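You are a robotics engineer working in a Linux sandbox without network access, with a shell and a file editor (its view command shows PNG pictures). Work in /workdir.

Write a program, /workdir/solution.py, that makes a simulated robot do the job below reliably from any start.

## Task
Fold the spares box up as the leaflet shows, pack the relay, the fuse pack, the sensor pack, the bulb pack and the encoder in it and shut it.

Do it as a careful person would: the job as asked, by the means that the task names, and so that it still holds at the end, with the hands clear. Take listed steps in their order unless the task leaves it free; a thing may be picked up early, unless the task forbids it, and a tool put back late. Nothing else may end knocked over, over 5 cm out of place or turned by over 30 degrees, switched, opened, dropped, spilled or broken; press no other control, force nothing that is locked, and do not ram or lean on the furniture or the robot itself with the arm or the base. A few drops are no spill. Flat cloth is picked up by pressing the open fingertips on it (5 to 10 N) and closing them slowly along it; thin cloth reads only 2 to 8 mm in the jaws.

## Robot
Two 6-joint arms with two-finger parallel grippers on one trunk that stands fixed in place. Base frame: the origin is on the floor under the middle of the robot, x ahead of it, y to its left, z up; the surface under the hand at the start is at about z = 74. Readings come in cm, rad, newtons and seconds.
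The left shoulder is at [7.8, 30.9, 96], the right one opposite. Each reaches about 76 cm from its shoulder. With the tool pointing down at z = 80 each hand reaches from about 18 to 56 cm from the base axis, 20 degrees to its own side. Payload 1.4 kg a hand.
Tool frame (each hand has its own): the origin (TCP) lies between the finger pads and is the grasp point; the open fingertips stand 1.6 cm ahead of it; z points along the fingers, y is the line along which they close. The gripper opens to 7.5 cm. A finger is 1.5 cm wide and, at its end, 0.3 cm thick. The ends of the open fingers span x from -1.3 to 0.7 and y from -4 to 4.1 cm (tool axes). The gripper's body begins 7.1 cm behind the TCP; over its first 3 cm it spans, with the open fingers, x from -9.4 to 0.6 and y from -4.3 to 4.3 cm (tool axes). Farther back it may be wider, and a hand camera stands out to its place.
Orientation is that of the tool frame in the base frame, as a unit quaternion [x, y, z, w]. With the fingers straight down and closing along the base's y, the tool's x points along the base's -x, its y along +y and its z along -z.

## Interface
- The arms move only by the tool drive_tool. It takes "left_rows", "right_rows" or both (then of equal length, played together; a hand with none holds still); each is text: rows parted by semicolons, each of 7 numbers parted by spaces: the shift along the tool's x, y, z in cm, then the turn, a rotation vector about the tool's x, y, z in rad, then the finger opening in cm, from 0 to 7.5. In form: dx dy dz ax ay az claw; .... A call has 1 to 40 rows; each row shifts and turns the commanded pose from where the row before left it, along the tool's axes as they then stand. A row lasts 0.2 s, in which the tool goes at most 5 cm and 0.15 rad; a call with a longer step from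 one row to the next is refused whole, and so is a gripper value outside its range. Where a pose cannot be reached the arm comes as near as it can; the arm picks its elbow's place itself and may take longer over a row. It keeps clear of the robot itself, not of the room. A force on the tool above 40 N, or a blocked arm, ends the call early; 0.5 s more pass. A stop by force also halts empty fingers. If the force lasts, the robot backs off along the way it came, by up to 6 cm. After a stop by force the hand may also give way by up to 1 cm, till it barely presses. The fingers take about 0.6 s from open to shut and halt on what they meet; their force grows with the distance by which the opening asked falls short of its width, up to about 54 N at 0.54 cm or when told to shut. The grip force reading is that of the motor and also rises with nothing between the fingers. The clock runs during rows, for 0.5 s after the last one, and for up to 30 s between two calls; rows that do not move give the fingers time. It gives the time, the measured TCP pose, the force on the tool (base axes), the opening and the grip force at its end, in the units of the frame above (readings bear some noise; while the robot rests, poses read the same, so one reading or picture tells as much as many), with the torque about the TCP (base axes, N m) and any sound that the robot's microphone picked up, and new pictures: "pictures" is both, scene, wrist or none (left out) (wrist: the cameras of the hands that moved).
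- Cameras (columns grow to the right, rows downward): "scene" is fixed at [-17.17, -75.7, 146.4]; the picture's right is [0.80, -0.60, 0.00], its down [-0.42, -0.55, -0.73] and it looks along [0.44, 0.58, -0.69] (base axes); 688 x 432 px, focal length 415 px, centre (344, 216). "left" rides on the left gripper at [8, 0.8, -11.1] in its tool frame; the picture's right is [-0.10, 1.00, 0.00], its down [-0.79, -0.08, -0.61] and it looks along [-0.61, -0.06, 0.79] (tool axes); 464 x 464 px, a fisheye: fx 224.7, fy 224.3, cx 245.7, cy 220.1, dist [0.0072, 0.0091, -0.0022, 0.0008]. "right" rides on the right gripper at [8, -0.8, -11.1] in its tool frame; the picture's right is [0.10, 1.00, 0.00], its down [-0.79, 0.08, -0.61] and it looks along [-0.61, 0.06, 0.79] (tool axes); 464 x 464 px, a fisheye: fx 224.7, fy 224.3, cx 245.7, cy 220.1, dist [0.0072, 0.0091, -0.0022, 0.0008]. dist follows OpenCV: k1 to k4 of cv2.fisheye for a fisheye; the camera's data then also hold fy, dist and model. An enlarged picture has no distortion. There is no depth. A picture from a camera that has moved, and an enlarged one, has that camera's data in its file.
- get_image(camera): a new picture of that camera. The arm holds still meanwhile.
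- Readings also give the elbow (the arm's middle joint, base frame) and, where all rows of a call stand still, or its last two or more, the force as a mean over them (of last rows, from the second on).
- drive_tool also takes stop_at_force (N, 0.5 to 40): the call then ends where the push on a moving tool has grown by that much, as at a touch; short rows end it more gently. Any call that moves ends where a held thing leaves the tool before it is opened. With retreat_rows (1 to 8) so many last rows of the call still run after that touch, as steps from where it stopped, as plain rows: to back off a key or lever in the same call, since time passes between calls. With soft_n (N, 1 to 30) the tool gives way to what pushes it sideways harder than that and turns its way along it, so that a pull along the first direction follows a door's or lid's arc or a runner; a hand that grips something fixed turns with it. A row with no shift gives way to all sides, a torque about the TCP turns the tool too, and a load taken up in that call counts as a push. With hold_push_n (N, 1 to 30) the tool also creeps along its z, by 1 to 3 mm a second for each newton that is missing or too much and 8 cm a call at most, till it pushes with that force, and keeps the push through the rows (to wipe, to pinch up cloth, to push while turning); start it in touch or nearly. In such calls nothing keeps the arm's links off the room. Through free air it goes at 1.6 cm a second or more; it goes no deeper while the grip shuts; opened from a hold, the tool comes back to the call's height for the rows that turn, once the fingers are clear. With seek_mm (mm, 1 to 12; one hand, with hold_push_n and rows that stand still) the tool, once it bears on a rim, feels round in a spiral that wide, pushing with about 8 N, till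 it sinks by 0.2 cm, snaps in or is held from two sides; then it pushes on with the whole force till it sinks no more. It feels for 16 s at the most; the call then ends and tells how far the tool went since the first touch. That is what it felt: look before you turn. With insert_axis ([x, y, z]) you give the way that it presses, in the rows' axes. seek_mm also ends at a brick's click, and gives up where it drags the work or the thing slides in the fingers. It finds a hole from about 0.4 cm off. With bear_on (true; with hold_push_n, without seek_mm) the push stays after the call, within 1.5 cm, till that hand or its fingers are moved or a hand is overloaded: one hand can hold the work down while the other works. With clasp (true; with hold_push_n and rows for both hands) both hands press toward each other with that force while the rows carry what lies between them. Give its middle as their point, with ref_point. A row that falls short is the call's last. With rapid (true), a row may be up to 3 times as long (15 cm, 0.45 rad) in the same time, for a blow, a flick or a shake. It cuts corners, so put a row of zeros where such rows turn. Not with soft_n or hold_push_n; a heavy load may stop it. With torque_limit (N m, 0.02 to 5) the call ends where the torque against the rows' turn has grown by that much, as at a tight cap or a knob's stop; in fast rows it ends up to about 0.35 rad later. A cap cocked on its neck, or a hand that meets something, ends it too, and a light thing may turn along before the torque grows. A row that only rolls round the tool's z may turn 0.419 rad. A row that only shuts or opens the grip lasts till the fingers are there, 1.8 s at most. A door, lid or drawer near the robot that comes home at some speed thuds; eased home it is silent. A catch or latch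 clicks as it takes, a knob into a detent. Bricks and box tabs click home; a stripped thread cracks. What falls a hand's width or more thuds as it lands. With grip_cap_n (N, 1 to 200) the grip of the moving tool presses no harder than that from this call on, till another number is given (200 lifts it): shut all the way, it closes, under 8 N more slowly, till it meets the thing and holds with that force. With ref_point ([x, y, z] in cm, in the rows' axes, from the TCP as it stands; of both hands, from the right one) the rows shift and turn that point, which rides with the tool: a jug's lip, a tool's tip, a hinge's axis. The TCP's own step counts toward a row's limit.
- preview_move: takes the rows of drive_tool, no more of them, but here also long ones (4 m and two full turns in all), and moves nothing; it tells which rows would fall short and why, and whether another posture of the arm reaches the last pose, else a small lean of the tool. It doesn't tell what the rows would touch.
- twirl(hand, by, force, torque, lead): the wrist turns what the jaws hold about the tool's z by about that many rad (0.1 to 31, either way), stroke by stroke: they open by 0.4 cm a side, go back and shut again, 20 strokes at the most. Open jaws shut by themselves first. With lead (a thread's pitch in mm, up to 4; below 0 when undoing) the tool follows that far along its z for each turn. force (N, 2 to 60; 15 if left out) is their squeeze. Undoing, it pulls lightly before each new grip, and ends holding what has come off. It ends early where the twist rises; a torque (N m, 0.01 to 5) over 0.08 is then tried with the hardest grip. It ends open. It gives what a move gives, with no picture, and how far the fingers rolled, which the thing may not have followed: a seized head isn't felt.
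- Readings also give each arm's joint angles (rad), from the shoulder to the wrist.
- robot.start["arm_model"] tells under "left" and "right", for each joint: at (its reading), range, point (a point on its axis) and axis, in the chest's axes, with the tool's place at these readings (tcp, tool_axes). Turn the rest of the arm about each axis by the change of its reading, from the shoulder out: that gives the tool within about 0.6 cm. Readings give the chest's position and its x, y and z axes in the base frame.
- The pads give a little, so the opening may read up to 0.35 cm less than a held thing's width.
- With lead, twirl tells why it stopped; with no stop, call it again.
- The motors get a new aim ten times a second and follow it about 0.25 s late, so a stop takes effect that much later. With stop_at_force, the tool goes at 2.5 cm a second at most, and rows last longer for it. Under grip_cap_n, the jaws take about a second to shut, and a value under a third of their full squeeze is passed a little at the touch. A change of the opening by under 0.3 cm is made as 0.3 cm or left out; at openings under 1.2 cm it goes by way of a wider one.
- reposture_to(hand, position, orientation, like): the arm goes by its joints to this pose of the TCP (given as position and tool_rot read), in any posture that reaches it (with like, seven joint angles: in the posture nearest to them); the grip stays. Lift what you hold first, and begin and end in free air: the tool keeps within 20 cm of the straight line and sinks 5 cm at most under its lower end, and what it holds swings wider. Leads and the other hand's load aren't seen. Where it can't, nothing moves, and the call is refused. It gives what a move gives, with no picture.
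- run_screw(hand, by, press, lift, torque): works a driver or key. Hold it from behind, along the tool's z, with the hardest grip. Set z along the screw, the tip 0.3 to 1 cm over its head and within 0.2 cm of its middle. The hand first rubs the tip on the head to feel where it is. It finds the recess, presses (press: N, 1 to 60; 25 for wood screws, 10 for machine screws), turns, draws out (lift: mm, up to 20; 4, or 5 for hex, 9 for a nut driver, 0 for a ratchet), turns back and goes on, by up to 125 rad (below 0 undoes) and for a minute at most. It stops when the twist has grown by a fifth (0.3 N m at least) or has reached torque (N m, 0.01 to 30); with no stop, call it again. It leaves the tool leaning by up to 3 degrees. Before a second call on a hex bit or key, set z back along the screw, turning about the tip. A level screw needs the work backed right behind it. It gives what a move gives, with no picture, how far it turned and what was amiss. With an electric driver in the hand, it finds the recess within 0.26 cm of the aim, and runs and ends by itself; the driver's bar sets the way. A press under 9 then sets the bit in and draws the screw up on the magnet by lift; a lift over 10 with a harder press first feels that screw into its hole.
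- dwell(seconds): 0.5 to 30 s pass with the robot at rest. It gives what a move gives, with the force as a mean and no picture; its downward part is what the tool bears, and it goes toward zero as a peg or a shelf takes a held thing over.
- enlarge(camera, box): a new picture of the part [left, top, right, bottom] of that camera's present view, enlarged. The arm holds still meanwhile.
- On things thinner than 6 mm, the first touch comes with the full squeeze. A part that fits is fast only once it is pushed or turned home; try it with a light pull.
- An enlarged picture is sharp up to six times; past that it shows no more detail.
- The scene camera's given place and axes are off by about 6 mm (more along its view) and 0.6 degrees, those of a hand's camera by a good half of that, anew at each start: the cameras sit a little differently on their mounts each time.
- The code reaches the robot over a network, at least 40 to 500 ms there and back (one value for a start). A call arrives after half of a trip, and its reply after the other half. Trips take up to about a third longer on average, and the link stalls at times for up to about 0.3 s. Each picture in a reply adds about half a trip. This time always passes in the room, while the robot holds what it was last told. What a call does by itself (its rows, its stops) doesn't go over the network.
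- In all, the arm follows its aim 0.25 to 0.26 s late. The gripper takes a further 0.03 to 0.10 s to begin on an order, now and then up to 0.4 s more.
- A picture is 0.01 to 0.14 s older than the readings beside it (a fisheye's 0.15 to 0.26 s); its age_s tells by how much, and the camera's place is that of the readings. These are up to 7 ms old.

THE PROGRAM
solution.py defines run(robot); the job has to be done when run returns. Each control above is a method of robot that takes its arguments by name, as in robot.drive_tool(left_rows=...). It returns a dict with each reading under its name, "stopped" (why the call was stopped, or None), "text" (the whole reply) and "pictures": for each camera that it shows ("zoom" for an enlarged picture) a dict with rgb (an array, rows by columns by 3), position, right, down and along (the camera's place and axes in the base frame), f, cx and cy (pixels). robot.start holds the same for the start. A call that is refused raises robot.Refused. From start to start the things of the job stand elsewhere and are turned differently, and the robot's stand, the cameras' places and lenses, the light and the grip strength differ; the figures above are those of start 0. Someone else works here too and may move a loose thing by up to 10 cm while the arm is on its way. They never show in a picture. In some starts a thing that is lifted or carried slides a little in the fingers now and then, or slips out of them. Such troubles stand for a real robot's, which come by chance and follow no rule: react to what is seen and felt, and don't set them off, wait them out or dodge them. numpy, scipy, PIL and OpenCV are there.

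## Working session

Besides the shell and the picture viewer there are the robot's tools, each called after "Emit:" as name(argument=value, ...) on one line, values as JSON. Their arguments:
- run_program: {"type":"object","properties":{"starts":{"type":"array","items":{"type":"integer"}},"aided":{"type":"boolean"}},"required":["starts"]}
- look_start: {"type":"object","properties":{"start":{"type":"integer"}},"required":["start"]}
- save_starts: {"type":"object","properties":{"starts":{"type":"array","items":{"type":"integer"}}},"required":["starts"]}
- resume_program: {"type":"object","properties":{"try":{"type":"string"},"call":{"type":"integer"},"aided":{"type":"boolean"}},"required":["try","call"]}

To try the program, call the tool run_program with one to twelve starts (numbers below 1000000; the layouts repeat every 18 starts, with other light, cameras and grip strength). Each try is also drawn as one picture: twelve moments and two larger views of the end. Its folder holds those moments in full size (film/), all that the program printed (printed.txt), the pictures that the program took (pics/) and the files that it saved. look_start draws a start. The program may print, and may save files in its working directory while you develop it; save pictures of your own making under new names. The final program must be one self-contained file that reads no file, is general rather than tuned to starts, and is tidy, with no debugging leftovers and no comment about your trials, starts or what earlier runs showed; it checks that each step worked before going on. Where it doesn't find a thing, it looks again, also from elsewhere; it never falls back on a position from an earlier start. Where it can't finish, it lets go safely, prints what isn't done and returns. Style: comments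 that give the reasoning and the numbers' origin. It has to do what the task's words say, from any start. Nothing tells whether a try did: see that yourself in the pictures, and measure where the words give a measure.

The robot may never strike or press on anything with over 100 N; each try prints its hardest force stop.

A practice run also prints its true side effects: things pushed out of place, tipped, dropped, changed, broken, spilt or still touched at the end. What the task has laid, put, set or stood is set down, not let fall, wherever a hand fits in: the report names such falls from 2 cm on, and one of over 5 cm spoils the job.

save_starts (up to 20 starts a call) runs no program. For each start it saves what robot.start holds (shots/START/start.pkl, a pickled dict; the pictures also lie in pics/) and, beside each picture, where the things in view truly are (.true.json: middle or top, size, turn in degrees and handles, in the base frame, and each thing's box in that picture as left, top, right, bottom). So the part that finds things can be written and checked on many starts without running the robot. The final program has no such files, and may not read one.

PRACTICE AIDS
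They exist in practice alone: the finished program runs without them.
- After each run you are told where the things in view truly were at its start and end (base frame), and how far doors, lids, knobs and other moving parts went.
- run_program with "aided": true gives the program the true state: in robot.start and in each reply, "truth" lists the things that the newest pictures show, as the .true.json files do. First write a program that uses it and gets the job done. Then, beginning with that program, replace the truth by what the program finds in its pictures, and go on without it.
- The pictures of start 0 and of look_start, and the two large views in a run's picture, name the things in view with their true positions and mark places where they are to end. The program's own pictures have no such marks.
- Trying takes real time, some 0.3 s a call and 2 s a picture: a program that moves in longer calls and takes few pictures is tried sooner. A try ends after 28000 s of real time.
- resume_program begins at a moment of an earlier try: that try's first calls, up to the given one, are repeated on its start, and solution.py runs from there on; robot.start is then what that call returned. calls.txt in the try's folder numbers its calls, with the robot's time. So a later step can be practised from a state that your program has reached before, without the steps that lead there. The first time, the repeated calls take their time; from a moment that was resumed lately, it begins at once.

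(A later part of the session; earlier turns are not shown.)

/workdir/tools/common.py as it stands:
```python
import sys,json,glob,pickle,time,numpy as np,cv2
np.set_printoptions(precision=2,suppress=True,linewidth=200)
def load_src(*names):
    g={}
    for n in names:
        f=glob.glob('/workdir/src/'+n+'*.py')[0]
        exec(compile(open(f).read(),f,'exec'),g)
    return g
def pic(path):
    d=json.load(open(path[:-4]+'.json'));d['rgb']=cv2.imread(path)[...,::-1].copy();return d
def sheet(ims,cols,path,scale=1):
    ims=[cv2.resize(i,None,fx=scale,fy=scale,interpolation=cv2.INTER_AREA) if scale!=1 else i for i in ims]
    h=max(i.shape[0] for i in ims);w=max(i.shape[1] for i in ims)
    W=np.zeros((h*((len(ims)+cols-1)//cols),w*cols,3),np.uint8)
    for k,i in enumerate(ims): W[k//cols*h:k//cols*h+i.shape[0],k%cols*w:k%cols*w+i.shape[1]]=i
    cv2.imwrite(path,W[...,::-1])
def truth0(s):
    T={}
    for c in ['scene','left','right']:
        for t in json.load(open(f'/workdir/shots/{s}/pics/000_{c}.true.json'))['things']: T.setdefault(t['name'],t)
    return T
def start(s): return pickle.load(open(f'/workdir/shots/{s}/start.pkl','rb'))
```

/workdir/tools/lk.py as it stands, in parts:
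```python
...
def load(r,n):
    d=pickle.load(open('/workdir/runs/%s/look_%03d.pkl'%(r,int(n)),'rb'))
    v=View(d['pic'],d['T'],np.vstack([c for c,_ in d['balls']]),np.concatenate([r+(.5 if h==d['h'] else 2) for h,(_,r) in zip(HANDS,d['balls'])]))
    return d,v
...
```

View /workdir/runs/054_start33/film.png

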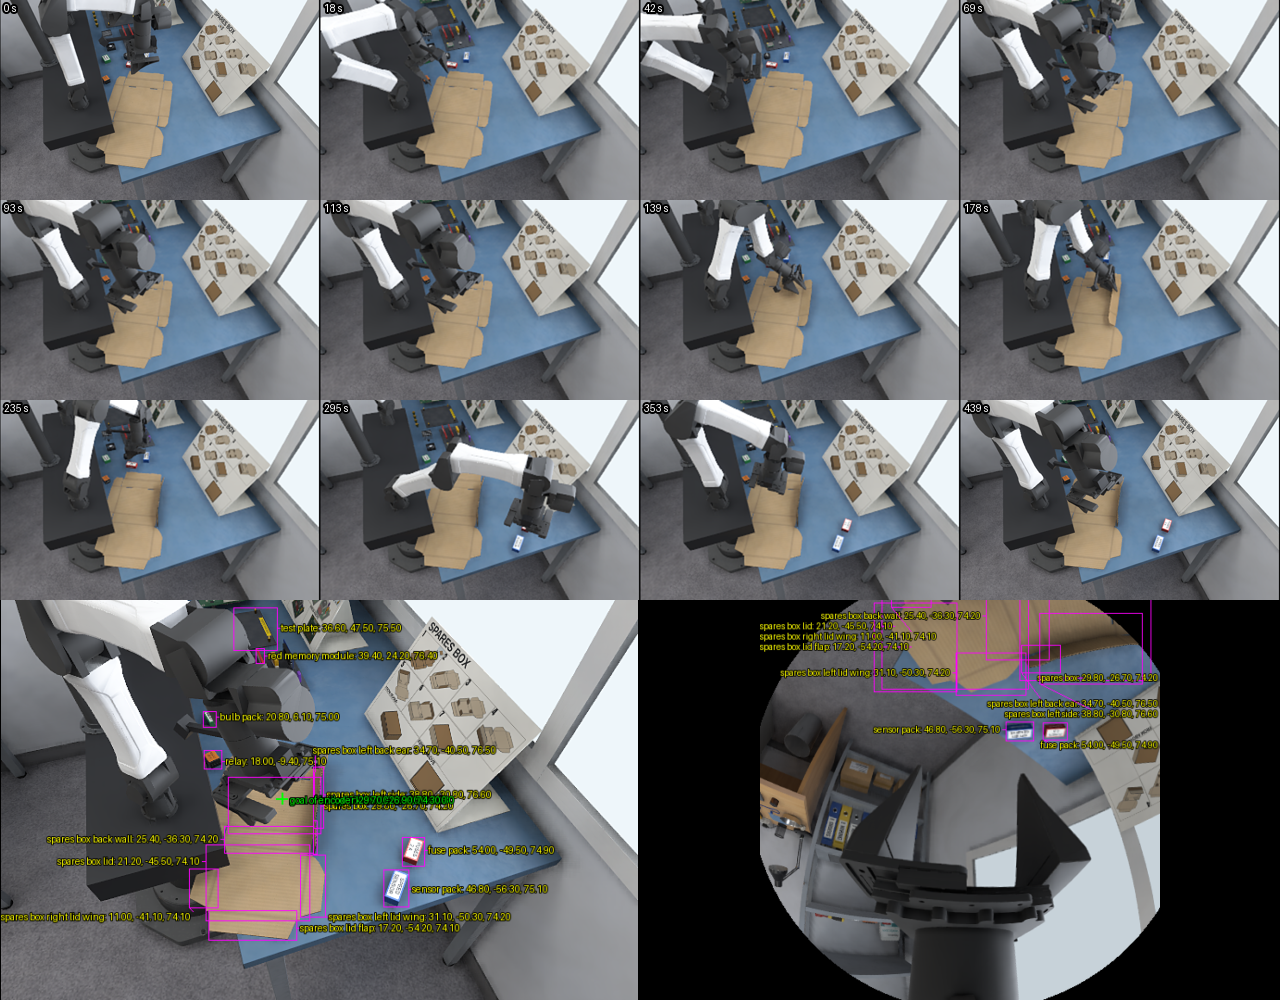

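```bash
cd /workdir && grep -vE "^    goal|holder at|^  T\[|^  look|FAILED" runs/054_start33/log.txt | cut -c1-200 | head -40; grep -E "relay|^draw|plan:" runs/053_start15/log.txt | grep -v "^  T" | cut -c1-170 | head -20
```

```text
===== finding the blank and the items
   [1] taken
   [38] left hand out of reach, approached as far as the arm can: row 7 (row 7: the arm would meet the robot's body; short by 0.9 cm and 0.035 rad)
   [38] the left wrist leant on something, up to 14 N
   [38] STOP stopped in row 7 (left hand): the arm was blocked; the commanded pose is now the measured one ([-2.7, 7.2, -2.3], [0.7, 0.1, -0.8]) [1.3, 4.0, -1.1] [0.8, 0.3, 0.0]
   [39] taken
   relay at [17.4 -9.7] -76 true (18.0, -9.4, 75.1, -74.0, 0, '')
   fuse pack at [32.6 -3.7] -32 true (32.8, -2.8, 74.9, -31.0, 0, '')
   sensor pack at [41.7 -0.7] 64 true (42.1, 0.5, 75.1, 68.0, 0, '')
   bulb pack at [20.8  5.5] -82 true (20.8, 6.1, 75.0, -78.0, 0, '')
   encoder at [31.9  3.2] 0 true (32.0, 4.5, 75.2, -89.0, 0, '')
CK 39 s1 99s
   cpu 34
===== folding the sides up
('Fold', 'left side', -5, 49, 'right', -1, 0) None cost 2.2
     edge 6.90: in [-1.78 -0.22 -0.41] out [ 4.81 -0.21 -0.73] tilt -2.8 op 6.60 g13 F [ 1  1 26]
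     bent: in [-2.21 -0.35 -0.48] out [ 1.18 -0.3   3.04] tilt 46.1 op 4.89 g0 F [ 0  0 26]
('Fold', 'left side', -5, 49, 'right', -1, 0) None cost 1.9
     edge 6.90: in [-2.68  0.1  -0.45] out [ 4.11  0.11 -0.62] tilt -1.4 op 6.79 g15 F [ 3 -1 27]
   [61] STOP stopped in row 15 (right hand): the force on the tool passed its limit at 40 N (the readings are from after the stop); the commanded pose is now the measured one ([1.4, -0.4, -0.4], [3.1,
('Fold', 'left side', -5, 42, 'right', -1, 0) None cost 1.8
     bent: in [-3.48 -0.03 -0.67] out [-1.96 -0.02  0.39] tilt 34.8 op 1.85 g0 F [-1  0 26]
('Fold', 'left side', -5, 42, 'right', -1, -15) None cost 1.9
     bent: in [-5.85  0.02 -0.19] out [-3.07  0.04  1.73] tilt 34.8 op 3.38 g4 F [-2  1 31]
  plan: here None there 3.9 ('Fold', 'right side', -5, 42, 'right', 1, 0)
carry fuse pack ('Carry', 'right', 0, 0, 3) [32.59 -3.73] -> [ 52. -52.]
   seen off by [-0.11 -0.25] 0 at [32.4 -3.9] -32 true (32.8, -2.8, 74.9, -31.0, 0, '')
   width 2.96 tip [0.32 0.04 0.08]
   put off by [-0.12  0.67] at [ 51.4 -51.6] 46 true (54.0, -49.5, 74.9, -132.0, 0, '')
carry sensor pack ('Carry', 'right', 0, 0, 3) [41.7  -0.72] -> [ 44. -58.]
   seen off by [ 0.04 -0.3 ] 2 at [42.  -0.8] 66 true (42.1, 0.5, 75.1, 68.0, 0, '')
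   width 2.96 tip [ 0.71 -0.18 -0.13]
   put off by [-0.15  0.2 ] at [ 43.7 -58. ] 46 true (46.8, -56.3, 75.1, -132.0, 0, '')
  plan: here None there 3.3 ('Fold', 'right side', -5, 42, 'right', 1, 0)
  plan: here None there 3.3 ('Fold', 'right side', -5, 42, 'right', 1, 0)
  plan: here None there 3.3 ('Fold', 'right side', -5, 42, 'right', 1, 0)
  plan: here None there 3.3 ('Fold', 'right side', -5, 42, 'right', 1, 0)
  plan: here None there 3.3 ('Fold', 'right side', -5, 42, 'right', 1, 0)
  plan: here None there 3.3 ('Fold', 'right side', -5, 42, 'right', 1, 0)
  plan: here None there 3.3 ('Fold', 'right side', -5, 42, 'right', 1, 0)
   relay at [17.4 -9.5] -76 true (18.0, -9.4, 75.1, -74.0, 0, '')
  plan: here None there 3.9 ('Fold', 'right side', -5, 42, 'right', 1, 0)
draw ('Hold', 'left side', 'right', 3, -1, 0, 0.0, 2.2, np.int64(0), 0) [ 35.  -27.5] 145
  plan: here 7.9 there 6.8 ('Poke', 'right front ear', 'left', 150, 0, 1)
draw ('Hold', 'right side', 'right', -3, 1, 0, 0.0, 2.2, np.int64(0), 0) [ 41.  -12.5] 152
  plan: here None there 7.0 ('Poke', 'left front ear', 'right', 0, 1, 1)
draw ('Hold', 'right side', 'right', -3, 1, 0, 0.0, 2.2, np.int64(0), 0) [ 33.5 -15. ] 145
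  plan: here None there 4.6 ('Roll', 0, -50, 'left', 1, -30)
draw ('Hold', 'left side', 'right', 3, -1, 0, 0.0, 2.2, np.int64(0), 0) [ 32. -20.] 152
  plan: here None there 2.1 ('Fold', 'flap', -5, 49, 'right', -1, 0)
draw ('Hold', 'left side', 'right', -3, -1, 0, 0.0, 2.2, np.int64(4), 0) [ 32. -20.] 166
  plan: here 6.2 there 3.4 ('Fold', 'left wing', -3.0, 49, 'right', -1, 0)
draw ('Hold', 'left side', 'right', 3, -1, 0, 0.0, 2.2, np.int64(4), 0) [42.5 -7.5] 145
  plan: here None there 2.6 ('Fold', 'right wing', -3.0, 49, 'right', 1, 0)
draw ('Hold', 'right side', 'right', 3, 1, 0, 0.0, 2.2, np.int64(4), 0) [47. -5.] 145
  plan: here None there 4.5 ('Raise', 'right wing', -2, 'right', 1, 0)
draw ('Hold', 'right side', 'right', 3, 1, 0, 0.0, 2.2, np.int64(4), 0) [39.5 -7.5] -166
rake relay ('Rake', 'left', 20, -48, 0) [17.42 -9.51]
carry relay ('Carry', 'right', 0, 0, 3) [ 23.67 -17.75] -> [34.26 -4.94]
```

```bash
cd /workdir && sed -n '/raising the front/,$p' runs/054_start24/log.txt | grep -vE "^    goal|holder at" | cut -c1-215 | head -75
```

```text
===== raising the front wall and locking it over the ears
  plan: here None there 3.8 ('Fold', 'top', 0, 49, 'right', 1, -15)
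draw ('Hold', 'right side', 'right', 3, -1, 0, 0.0, 2.2, np.int64(0), 0) [ 42.5 -15. ] -145
  look[280 775s] r ok d [ 0.02 -0.09  0.02] -0.1 at [37.3 -9.9] -146 true (37.7, -9.8, 74.2, -146.0, 0) Rside=75/74 Rfe=88/88 Rbe=95/95 Lside=84/83? Lfe=88/88 Lbe=90/89 cpu0.3
  look[289 788s] r ok d [-0.16  0.04 -0.01] -0.3 at [ 42.5 -14.9] -146 true (42.8, -14.7, 74.1, -145.0, 0) Rside=78/80 Rfe=89/88 Rbe=95/94 Lside=85/83? Lfe=88/88 Lbe=89/89 cpu0.5
('Fold', 'top', 0, 49, 'right', 1, -15) None cost 2.8
  look[291 794s] r ok d [ 0.14 -0.19 -0.1 ] 0.6 at [ 42.3 -14.9] -145 true (42.8, -14.7, 74.1, -145.0, 0) Rside=80/80 Rfe=88/88 Rbe=95/94 Lside=85/83 Lfe=87/88 Lbe=90/89 cpu0.3
     edge 6.90: in [-0.88  0.86 -0.43] out [ 5.79  0.92 -0.64] tilt -1.7 op 6.68 g12 F [-1 -1 28]
   [297] STOP stopped in row 16 (right hand): the held thing left the tool; the commanded pose is now the measured one ([1.5, -0.8, 2.0], [-0.9, -1.4, 28.1]) [0.8, -0.1, -0.1] [-0.2, 0.6, 0.5]
     bent: in [-0.65  0.47 -0.2 ] out [2.6  0.47 3.66] tilt 49.9 op 5.04 g0 F [-2  3 25]
  look[302 833s] r ok d [0.41 1.11 0.1 ] -0.1 at [ 42.6 -16. ] -145 true (43.1, -15.9, 74.2, -145.0, 0) top=18/12 inner=25/28 Rside=81/80 Rfe=88/88 Rbe=95/94 Lside=85/83 Lfe=87/88 Lbe=90/89 cpu0.9
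  plan: here None there 4.6 ('Roll', 0, -50, 'left', 1, 0)
carry encoder ('Carry', 'left', 0, 0, 3) [33.3  14.01] -> [26. 14.]
   seen off by [0.57 0.25] 0 at [33.9 14.3] 0 true (33.7, 14.4, 75.2, -2.0, 0, '')
   width 3.67 tip [ 0.48 -0.28  0.11]
   put off by [-0.22 -0.34] at [26.3 13.8] 90 true (26.4, 13.9, 75.2, -77.0, 0, '')
draw ('Hold', 'right side', 'right', -3, 1, 0, 0.0, 2.2, np.int64(0), 0) [38.  -7.5] -166
  look[324 885s] r ok d [ 0.01  0.03 -0.01] -0.1 at [ 42.6 -16.1] -145 true (43.1, -15.9, 74.2, -145.0, 0) top=18/12 inner=25/28 Rside=81/80 Rfe=88/88 Rbe=95/94 Lside=85/83 Lfe=87/88 Lbe=90/89? cpu0.3
  look[334 900s] r ok d [ 0.02 -0.01  0.04] -0.0 at [37.9 -7.6] -166 true (38.3, -7.6, 74.2, -166.0, 0) top=18/12 inner=25/28 Rside=81/80 Rfe=88/88 Rbe=95/94 Lside=84/83? Lfe=88/88 Lbe=90/89 cpu0.5
('Roll', 2, -50, 'left', 1, 0) ('Hold', 'right side', 'right', 3, 1, -36, 18.0, 2.2, np.int64(0), 11) cost 3.2
straighten ('Hold', 'right side', 'right', -3, 1, 0, 0.0, 2.2, np.int64(0), 0)
('Roll', 2, -50, 'left', 1, 0) ('Hold', 'right side', 'right', 3, 1, -36, 18.0, 2.2, np.int64(0), 11) cost 3.2
  look[344 919s] r ok d [ 0.54  0.14 -0.04] -0.4 at [37.4 -7.9] -166 true (37.8, -7.7, 74.1, -166.0, 0) top=18/12 inner=25/28 Rside=82/80 Rfe=88/88 Rbe=96/94 Lside=84/82? Lfe=88/88 Lbe=89/89? cpu0.4
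  look[348 926s] l ok d [ 0.66 -0.27 -0.03] -0.7 at [36.7 -7.8] -167 true (37.2, -7.7, 74.1, -166.0, 0) top=17/12 inner=24/28 Rside=84/91 Rfe=88/88 Rbe=95/94 Lside=85/82? Lfe=88/88 Lbe=89/89 cpu0.4
     swayed: in [0.84 0.34 1.9 ] out [1.06 0.34 1.86] tilt -9.4 op 0.22 g60 F [ 3  0 16]
     under: in [8.05 0.55 1.45] out [8.05 0.55 1.45] tilt -50.5 op 0.00 g44 F [-4  0  4]
     up: in [1.28 0.75 6.89] out [5.81 0.82 1.75] tilt -48.6 op 6.85 g1 F [-2  5  2]
     righted: in [0.08 0.34 2.08] out [0.3  0.34 2.08] tilt -0.4 op 0.22 g60 F [-2 -3 19]
     up: in [0.48 0.52 5.3 ] out [4.25 0.68 1.9 ] tilt -42.1 op 5.08 g2 F [-4 13  3]
   FAILED the front wall does not come up
  look[365 960s] l ok d [-0.11  0.51  0.04] -0.0 at [36.9 -8.3] -167 true (37.3, -7.9, 74.1, -167.0, 0) top=27/22 inner=28/31 Rside=81/80 Rfe=87/88 Rbe=96/94 Lside=85/82 Lfe=87/88 Lbe=89/89 cpu3.1
('Roll', 0, -50, 'left', 1, 0) ('Hold', 'right side', 'right', 3, 1, -36, 18.0, 2.2, np.int64(0), 11) cost 4.8
straighten ('Hold', 'right side', 'right', 0, 1, 0, 0.0, 2.2, np.int64(0), 0)
  look[368 973s] r ok d [ 0.07 -0.24 -0.02] 0.1 at [36.8 -8.1] -167 true (37.3, -7.9, 74.1, -167.0, 0) top=27/22 inner=28/31 Rside=81/80 Rfe=87/88 Rbe=95/94 Lside=85/82? Lfe=88/88 Lbe=89/89 cpu0.4
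('Roll', 0, -50, 'left', 1, 0) ('Hold', 'right side', 'right', 3, 1, -36, 18.0, 2.2, np.int64(0), 11) cost 4.5
  look[377 990s] r ok d [0.54 0.13 0.01] -0.7 at [36.3 -8.3] -168 true (36.7, -8.1, 74.2, -167.0, 0) top=26/22 inner=27/30 Rside=82/80 Rfe=87/88 Rbe=95/94 Lside=84/82? Lfe=88/88 Lbe=89/89? cpu0.4
  look[381 997s] l ok d [ 0.96  0.12 -0.06] -0.4 at [35.4 -8.6] -168 true (36.0, -8.2, 74.1, -167.0, 0) top=25/22 inner=26/30 Rside=84/91 Rfe=87/88 Rbe=95/94 Lside=85/82? Lfe=87/88 Lbe=89/89 cpu0.4
     swayed: in [0.76 0.09 1.81] out [0.96 0.09 1.77] tilt -9.0 op 0.20 g60 F [ 3  2 15]
     under: in [7.42 0.49 2.25] out [7.42 0.49 2.25] tilt -50.9 op 0.00 g46 F [-2  2  4]
     up: in [1.13 0.64 6.54] out [5.37 0.75 1.79] tilt -48.2 op 6.37 g2 F [-4  8  4]
     righted: in [-0.03  0.17  1.99] out [0.17 0.17 1.99] tilt 0.3 op 0.20 g60 F [-3 -1 17]
     up: in [0.47 0.34 4.65] out [4.09 0.5  1.58] tilt -40.3 op 4.75 g2 F [-3 14  7]
   FAILED the front wall does not come up
  look[397 1030s] l ok d [-0.04  0.62  0.05] -1.3 at [35.6 -9.2] -169 true (36.0, -8.8, 74.1, -169.0, 0) front=2/1 top=28/27 inner=30/30 Rside=81/80 Rfe=86/88 Rbe=95/94 Lside=85/82 Lfe=87/88 Lbe=89/89 cpu2.9
  plan: here None there 5.8 ('Roll', -2, -50, 'left', -1, 15)
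draw ('Hold', 'right side', 'right', 0, 1, 0, 0.0, 2.2, np.int64(0), 0) [ 36.5 -12.5] -152
  look[400 1049s] r ok d [-0.02 -0.35  0.01] 0.3 at [35.5 -8.9] -169 true (36.0, -8.8, 74.1, -169.0, 0) front=2/1 top=28/27 inner=30/30 Rside=81/80 Rfe=86/88 Rbe=94/94 Lside=84/82? Lfe=87/88 Lbe=89/89 cpu0.3
  look[410 1063s] r ok d [ 0.13  0.04 -0.02] 0.1 at [ 36.3 -12.7] -152 true (36.8, -12.4, 74.2, -151.0, 0) front=1/1 top=28/27 inner=30/30 Rside=81/80 Rfe=86/88 Rbe=94/94 Lside=84/82? Lfe=87/88 Lbe=89/89 cpu0.6
('Roll', -2, -50, 'left', -1, 15) ('Hold', 'right side', 'right', 3, -1, -12, 18.0, 2.2, np.int64(0), 11) cost 4.5
straighten ('Hold', 'right side', 'right', 0, 1, 0, 0.0, 2.2, np.int64(0), 0)
('Roll', -2, -50, 'left', -1, 15) ('Hold', 'right side', 'right', 3, -1, -12, 18.0, 2.2, np.int64(0), 11) cost 4.5
  look[421 1088s] r ok d [ 0.46 -0.14  0.06] 0.0 at [ 35.9 -12.7] -152 true (36.3, -12.5, 74.2, -151.0, 0) front=2/1 top=28/27 inner=30/30 Rside=81/80 Rfe=87/88 Rbe=94/94 Lside=84/82? Lfe=88/88 Lbe=90/89 cpu0.4
  look[426 1096s] l ok d [ 0.99  0.18 -0.08] -0.4 at [ 35.1 -13.4] -152 true (35.8, -12.9, 74.1, -151.0, 0) top=27/26 inner=30/30 Rside=83/91 Rfe=87/88 Rbe=95/92 Lside=87/82? Lfe=88/88 Lbe=90/89 cpu0.4
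     swayed: in [ 0.11 -0.16  1.82] out [ 0.3  -0.16  1.78] tilt -10.8 op 0.20 g60 F [ 4  2 14]
     under: in [ 7.28 -0.3   2.72] out [ 7.28 -0.3   2.72] tilt -50.4 op 0.00 g46 F [-1  3  3]
     up: in [ 1.41 -0.49  6.41] out [ 5.5  -0.41  1.97] tilt -47.5 op 6.04 g1 F [-3  7  3]
     righted: in [-0.26 -0.01  1.82] out [-0.06 -0.01  1.82] tilt -0.9 op 0.20 g60 F [-4  0 16]
     up: in [ 1.04 -0.85  4.06] out [ 4.87 -0.64  1.04] tilt -38.9 op 4.88 g1 F [-4  9  1]
   FAILED the front wall does not come up
  look[444 1131s] r ok d [-0.47  0.41  0.09] -0.9 at [ 35.7 -13.5] -153 true (36.1, -13.5, 74.1, -153.0, 0) top=28/27? inner=32/31 Rside=81/80 Rfe=87/88 Rbe=95/91 Lside=85/82 Lfe=88/88 Lbe=90/89 cpu2.5
('Roll', -2, -50, 'left', -1, 15) ('Hold', 'right side', 'right', 3, -1, -12, 18.0, 2.2, np.int64(0), 11) cost 6.0
straighten ('Hold', 'right side', 'right', 3, -1, 0, 0.0, 2.2, np.int64(0), 0)
  look[446 1137s] r ok d [0.13 0.3  0.01] -0.5 at [ 35.7 -13.8] -154 true (36.1, -13.5, 74.1, -153.0, 0) top=28/27 inner=32/31 Rside=81/80 Rfe=88/88 Rbe=95/91 Lside=85/82? Lfe=88/88 Lbe=90/89 cpu0.4
('Roll', -2, -50, 'left', -1, 15) ('Hold', 'right side', 'right', 3, -1, -12, 18.0, 2.2, np.int64(0), 11) cost 6.1
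  look[455 1155s] r ok d [ 0.64  0.02 -0.01] 0.1 at [ 35.2 -14.1] -153 true (35.7, -13.9, 74.1, -153.0, 0) top=28/27 inner=32/30 Rside=81/80 Rfe=88/88 Rbe=95/91 Lside=84/82? Lfe=88/88 Lbe=90/89 cpu0.4
  look[459 1162s] l ok d [ 0.84  0.19 -0.06] -0.6 at [ 34.5 -14.7] -154 true (35.2, -14.3, 74.1, -153.0, 0) top=28/27 inner=32/30 Rside=82/91 Rfe=88/88 Rbe=95/91 Lside=87/82? Lfe=88/88 Lbe=90/89 cpu0.4
     swayed: in [0.15 0.03 1.86] out [0.35 0.03 1.82] tilt -10.8 op 0.20 g60 F [ 5  1 14]
     under: in [7.14 0.3  2.77] out [7.14 0.3  2.77] tilt -50.5 op 0.00 g45 F [-2  3  2]
     up: in [1.15 0.21 6.54] out [5.13 0.34 2.2 ] tilt -47.8 op 5.89 g1 F [-6 10  4]
     righted: in [-0.24  0.05  1.87] out [-0.04  0.05  1.87] tilt -1.3 op 0.20 g60 F [-1 -2 16]
     up: in [1.23 0.08 3.6 ] out [5.06 0.32 0.7 ] tilt -37.9 op 4.81 g1 F [-4 12  5]
   FAILED the front wall does not come up
  look[477 1196s] r ok d [-0.4   0.23  0.1 ] -0.9 at [ 35.  -14.7] -155 true (35.3, -14.7, 74.1, -155.0, 0) top=30/27 inner=31/31 Rside=81/80 Rfe=88/88 Rbe=95/91 Lside=84/82 Lfe=88/88 Lbe=90/89 cpu3.1
  plan: here None there 7.8 ('Roll', 2, -50, 'left', 1, -15)
draw ('Hold', 'right side', 'right', 3, -1, 0, 0.0, 2.2, np.int64(0), 0) [ 41.  -12.5] -166
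```

```bash
cd /workdir && awk '/look\[348/,/look\[365/' runs/054_start24/log.txt | cut -c1-200; sed -n '/look\[477/,$p' runs/054_start24/log.txt | grep -vE "holder at|^  look|^  T" | cut -c1-150 | head -70; grep -E "^ *3(49|5[0-9]|6[0-4])" runs/054_start24/calls.txt | cut -c1-160
```

```text
  look[348 926s] l ok d [ 0.66 -0.27 -0.03] -0.7 at [36.7 -7.8] -167 true (37.2, -7.7, 74.1, -166.0, 0) top=17/12 inner=24/28 Rside=84/91 Rfe=88/88 Rbe=95/94 Lside=85/82? Lfe=88/88 Lbe=89/89 cpu0.4
     swayed: in [0.84 0.34 1.9 ] out [1.06 0.34 1.86] tilt -9.4 op 0.22 g60 F [ 3  0 16]
     under: in [8.05 0.55 1.45] out [8.05 0.55 1.45] tilt -50.5 op 0.00 g44 F [-4  0  4]
     up: in [1.28 0.75 6.89] out [5.81 0.82 1.75] tilt -48.6 op 6.85 g1 F [-2  5  2]
     righted: in [0.08 0.34 2.08] out [0.3  0.34 2.08] tilt -0.4 op 0.22 g60 F [-2 -3 19]
     up: in [0.48 0.52 5.3 ] out [4.25 0.68 1.9 ] tilt -42.1 op 5.08 g2 F [-4 13  3]
   FAILED the front wall does not come up
  look[365 960s] l ok d [-0.11  0.51  0.04] -0.0 at [36.9 -8.3] -167 true (37.3, -7.9, 74.1, -167.0, 0) top=27/22 inner=28/31 Rside=81/80 Rfe=87/88 Rbe=96/94 Lside=85/82 Lfe=87/88 Lbe=89/89 cpu3.1
  plan: here None there 7.8 ('Roll', 2, -50, 'left', 1, -15)
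draw ('Hold', 'right side', 'right', 3, -1, 0, 0.0, 2.2, np.int64(0), 0) [ 41.  -12.5] -166
('Roll', 2, -50, 'left', 1, -15) ('Hold', 'right side', 'right', 3, 1, -36, 18.0, 2.2, np.int64(0), 11) cost 6.9
straighten ('Hold', 'right side', 'right', 3, -1, 0, 0.0, 2.2, np.int64(0), 0)
('Roll', 2, -50, 'left', 1, -15) ('Hold', 'right side', 'right', 3, 1, -36, 18.0, 2.2, np.int64(0), 11) cost 6.9
     swayed: in [0.38 0.3  1.87] out [0.59 0.3  1.83] tilt -10.5 op 0.22 g60 F [ 3 -2 14]
     under: in [7.16 0.51 2.23] out [7.16 0.51 2.23] tilt -50.1 op 0.00 g46 F [-1  0 -3]
     up: in [0.97 0.32 6.77] out [4.89 0.37 2.39] tilt -48.0 op 5.88 g2 F [-4  9  4]
     righted: in [-0.25  0.34  1.97] out [-0.03  0.34  1.96] tilt -1.0 op 0.22 g60 F [-2 -1 16]
     up: in [-0.02  0.28  4.87] out [3.55 0.46 1.82] tilt -39.9 op 4.70 g1 F [-4 12  3]
   FAILED the front wall does not come up
('Roll', -2, -50, 'left', 1, -15) ('Hold', 'right side', 'right', 3, 1, -36, 18.0, 2.2, np.int64(0), 11) cost 8.2
straighten ('Hold', 'right side', 'right', -3, 1, 0, 0.0, 2.2, np.int64(0), 0)
('Roll', 0, -50, 'left', 1, -15) ('Hold', 'right side', 'right', 3, 1, -36, 18.0, 2.2, np.int64(0), 11) cost 7.7
     swayed: in [0.51 0.24 1.88] out [0.71 0.24 1.84] tilt -10.3 op 0.20 g60 F [ 4 -1 12]
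     under: in [6.05 0.28 3.13] out [6.34 0.28 2.78] tilt -51.4 op 0.46 g0 F [-1  2 -4]
     up: in [-0.55  0.14  7.16] out [2.38 0.12 3.66] tilt -50.1 op 4.56 g1 F [-2  5  2]
     righted: in [-0.11  0.33  1.96] out [0.09 0.33 1.95] tilt -0.7 op 0.20 g60 F [-2  0 18]
     up: in [-2.51  0.23  5.61] out [0.91 0.3  2.75] tilt -39.7 op 4.45 g0 F [0 3 2]
    goal 98 at 98 lag -1.0 off [ 0.45 -0.79 -0.9 ] fw -1.2 op 3.4 g0
    goal 119 at 119 lag -0.9 off [ 0.38 -0.58 -0.75] fw -2.3 op 3.1 g1
    goal 141 at 132 lag 1.9 off [0.02 2.07 0.5 ] fw -0.0 op 3.0 g0
    goal 153 at 153 lag 0.1 off [ 0.11  0.3  -0.4 ] fw 0.1 op 2.5 g0
    goal 162 at 162 lag 0.1 off [-0.11  0.26 -0.34] fw 0.2 op 1.9 g0
     squeeze -8 1.6 0 200: in [-2.49  0.29  2.2 ] out [-2.49  0.29  2.2 ] tilt -12.1 op 0.00 g46 F [ 3 -6 -2]
   FAILED the front wall is not between the fingers
('Roll', -2, -50, 'left', 1, -15) ('Hold', 'right side', 'right', 3, 1, -36, 18.0, 2.2, np.int64(0), 11) cost 9.4
straighten ('Hold', 'right side', 'right', -3, 1, 0, 0.0, 2.2, np.int64(0), 0)
('Roll', -2, -50, 'left', 1, -15) ('Hold', 'right side', 'right', 3, 1, -36, 18.0, 2.2, np.int64(0), 11) cost 9.0
     swayed: in [0.53 0.43 1.89] out [0.74 0.43 1.85] tilt -10.4 op 0.22 g60 F [ 5  0 11]
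     under: in [5.3  0.07 3.75] out [5.76 0.06 3.16] tilt -52.5 op 0.74 g0 F [ 0  2 -3]
     up: in [-2.27  0.27  8.  ] out [-0.03  0.15  4.98] tilt -53.9 op 3.77 g0 F [-2  2  2]
     righted: in [-0.06  0.45  1.97] out [0.14 0.45 1.96] tilt -0.9 op 0.20 g60 F [-2  0 17]
     up: in [-1.86  1.48  3.73] out [1.48 1.57 1.4 ] tilt -34.7 op 4.07 g0 F [-3  3  4]
    goal 109 at 109 lag -3.1 off [ 1.84 -1.72 -2.65] fw -3.7 op 3.2 g0
    goal 131 at 109 lag 2.5 off [-0.51  2.77  0.97] fw -0.6 op 3.2 g0
    goal 131 at 131 lag -0.2 off [ 0.1   0.38 -0.62] fw -0.9 op 3.2 g0
    goal 152 at 152 lag 0.0 off [-0.33  0.3  -0.48] fw -0.8 op 2.6 g0
    goal 162 at 158 lag 0.2 off [-0.21  0.35 -0.37] fw -0.6 op 2.0 g0
     squeeze -8 1.6 0 200: in [-2.74  0.4   1.8 ] out [-2.74  0.4   1.8 ] tilt -12.4 op 0.00 g46 F [-1  0  0]
   FAILED the front wall is not between the fingers
  plan: here None there 10.5 ('Roll', 0, -50, 'left', 1, -30)
draw ('Hold', 'right side', 'right', -3, 1, 0, 0.0, 2.2, np.int64(0), 0) [ 35. -15.] 173
('Roll', 0, -50, 'left', 1, -30) ('Hold', 'left side', 'right', 3, -1, 36, 18.0, 2.2, np.int64(0), 11) cost 9.5
straighten ('Hold', 'right side', 'right', -3, 1, 0, 0.0, 2.2, np.int64(0), 0)
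('Roll', 0, -50, 'left', 1, -30) ('Hold', 'left side', 'right', 3, -1, 36, 18.0, 2.2, np.int64(0), 11) cost 9.5
     swayed: in [0.65 0.21 1.78] out [0.85 0.21 1.75] tilt -9.4 op 0.20 g60 F [-3  2 16]
     under: in [6.14 0.19 2.96] out [6.41 0.18 2.64] tilt -51.4 op 0.42 g0 F [-1  2 -3]
     up: in [-0.79  0.25  7.35] out [2.32 0.13 3.55] tilt -51.5 op 4.91 g1 F [-2  5  2]
     righted: in [0.03 0.11 1.77] out [0.23 0.11 1.77] tilt -0.2 op 0.20 g59 F [ 5  2 17]
     up: in [-3.58  0.57  6.35] out [-0.27  0.51  3.21] tilt -43.8 op 4.57 g0 F [1 0 0]
    goal 94 at 94 lag -2.8 off [ 2.54 -0.76 -2.77] fw -3.4 op 3.5 g0
    goal 115 at 94 lag 1.2 off [-0.08  1.74  0.45] fw -2.0 op 2.9 g0
    goal 115 at 115 lag -0.0 off [-0.03  0.68 -0.36] fw -2.0 op 2.9 g0
    goal 137 at 137 lag 0.6 off [-0.42  0.9  -0.02] fw -1.3 op 2.9 g0
    goal 158 at 152 lag 0.6 off [-0.31  0.72 -0.27] fw -0.6 op 2.2 g0
    goal 162 at 162 lag 0.0 off [-0.24  0.19 -0.42] fw -0.5 op 1.9 g0
     squeeze -8 1.6 0 200: in [-3.01  0.38  1.79] out [-3.01  0.38  1.79] tilt -12.6 op 0.00 g43 F [ 2 -4 -2]
   FAILED the front wall is not between the fingers
Traceback (most recent call last):
  File "solution.py", line 2414, in run
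    proceed(job,k,LAST);print('ALL DONE');builtins.print('ALL DONE',job.hands.clicks)
    ~~~~~~~^^^^^^^^^^^^
  File "solution.py", line 2405, in proceed
    step()
    ~~~~^^
  File "solution.py", line 2025, in close_front
    self.until(lambda: self.box["front"] >= 80 and (hands.clicks >= 2 or len(presses) > 5), once, review, 8)
    ~~~~~~~~~~^^^^^^^^^^^^^^^^^^^^^^^^^^^^^^^^^^^^^^^^^^^^^^^^^^^^^^^^^^^^^^^^^^^^^^^^^^^^^^^^^^^^^^^^^^^^^^
  File "solution.py", line 1577, in until
349 928.1 s drive_tool
350 929.3 s drive_tool
351 930.4 s drive_tool
352 931.6 s drive_tool
353 933.2 s drive_tool
354 936.6 s drive_tool
355 938.0 s drive_tool
356 939.8 s drive_tool
357 941.1 s drive_tool
358 942.7 s drive_tool
359 945.3 s drive_tool
360 946.8 s drive_tool
361 948.8 s drive_tool
362 951.5 s drive_tool
363 956.5 s drive_tool
364 958.6 s drive_tool
```

View /workdir/runs/054_start24/film.png

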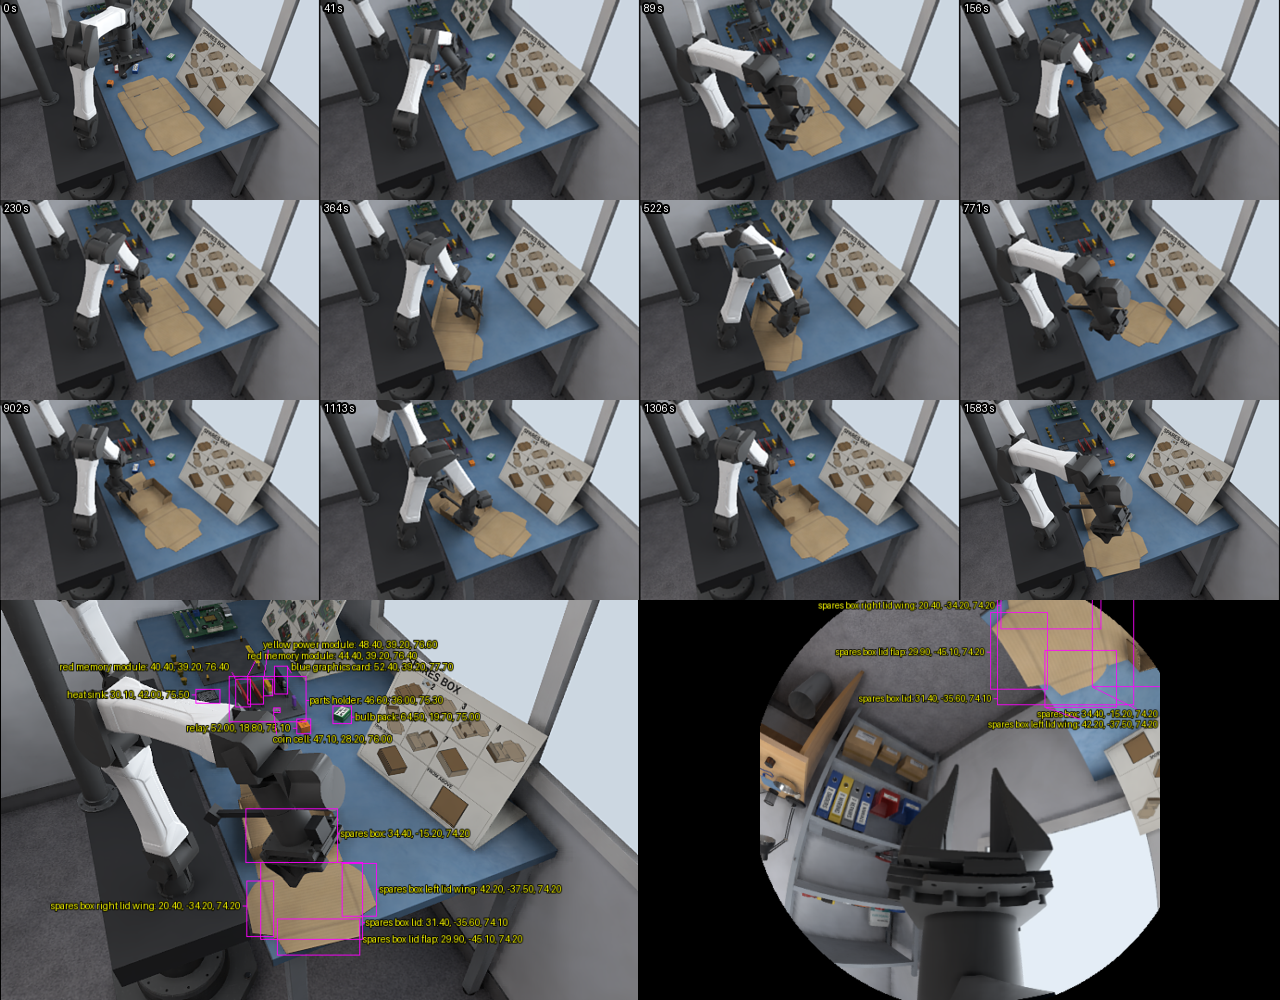

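```bash
cd /workdir/tools && cat > /tmp/x.py <<'E'
from common import *
import pickle
ims=[]
for n in (344,348,365,397):
    d=pickle.load(open('/workdir/runs/054_start24/look_%03d.pkl'%n,'rb'))
    p=d['pic'] if isinstance(d,dict) else d[0]
    ims.append(np.asarray(p['rgb'])[...,::-1])
sheet(ims,2,'/workdir/pics/a.png',1.7)
E
PYTHONPATH=.:$PYTHONPATH python /tmp/x.py; cat rolls2.py | head -40
```

```text
import re,sys,glob
for f in sorted(glob.glob('/workdir/runs/%s_start*/log.txt'%sys.argv[1])):
    L=open(f).read().split('\n');n=0
    for i,l in enumerate(L):
        if l.strip().startswith('swayed') or (sys.argv[1]=='049' and l.strip().startswith('under')):
            n+=1
            if n>int(sys.argv[2]): break
            way=[x for x in L[:i] if x.startswith("('Roll")][-1];look=[x for x in L[:i] if 'look[' in x][-1]
            after=next((j for j in range(i,len(L)) if 'look[' in L[j] and ' ok ' in L[j]),len(L)-1)
            g=lambda s:' '.join(re.findall(r'(?:front|top|inner|Rfe|Lfe|Rside|Lside)=[-\d]+/[-\d]+',s)).replace('side','s')
            print(f.split('/')[-2],re.sub(r"[' ]|18.0|2.2|Hold|Roll|cost.*",'',way),g(look))
            print('      ',' '.join(re.sub(r' +',' ',x[:x.index('out')].strip()).replace(': in','') for x in L[i:after] if re.match(r' +(under|up):',x)),'| sq',[re.search(r'op (\S+)',x)[1] for x in L[i:after] if 'squeeze' in x],'clicks',sum(x.count('click') for x in L[i:after]),'->',g(L[after]).split('Rs')[0],[x[10:40] for x in L[i:after+2] if 'FAILED' in x])
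```

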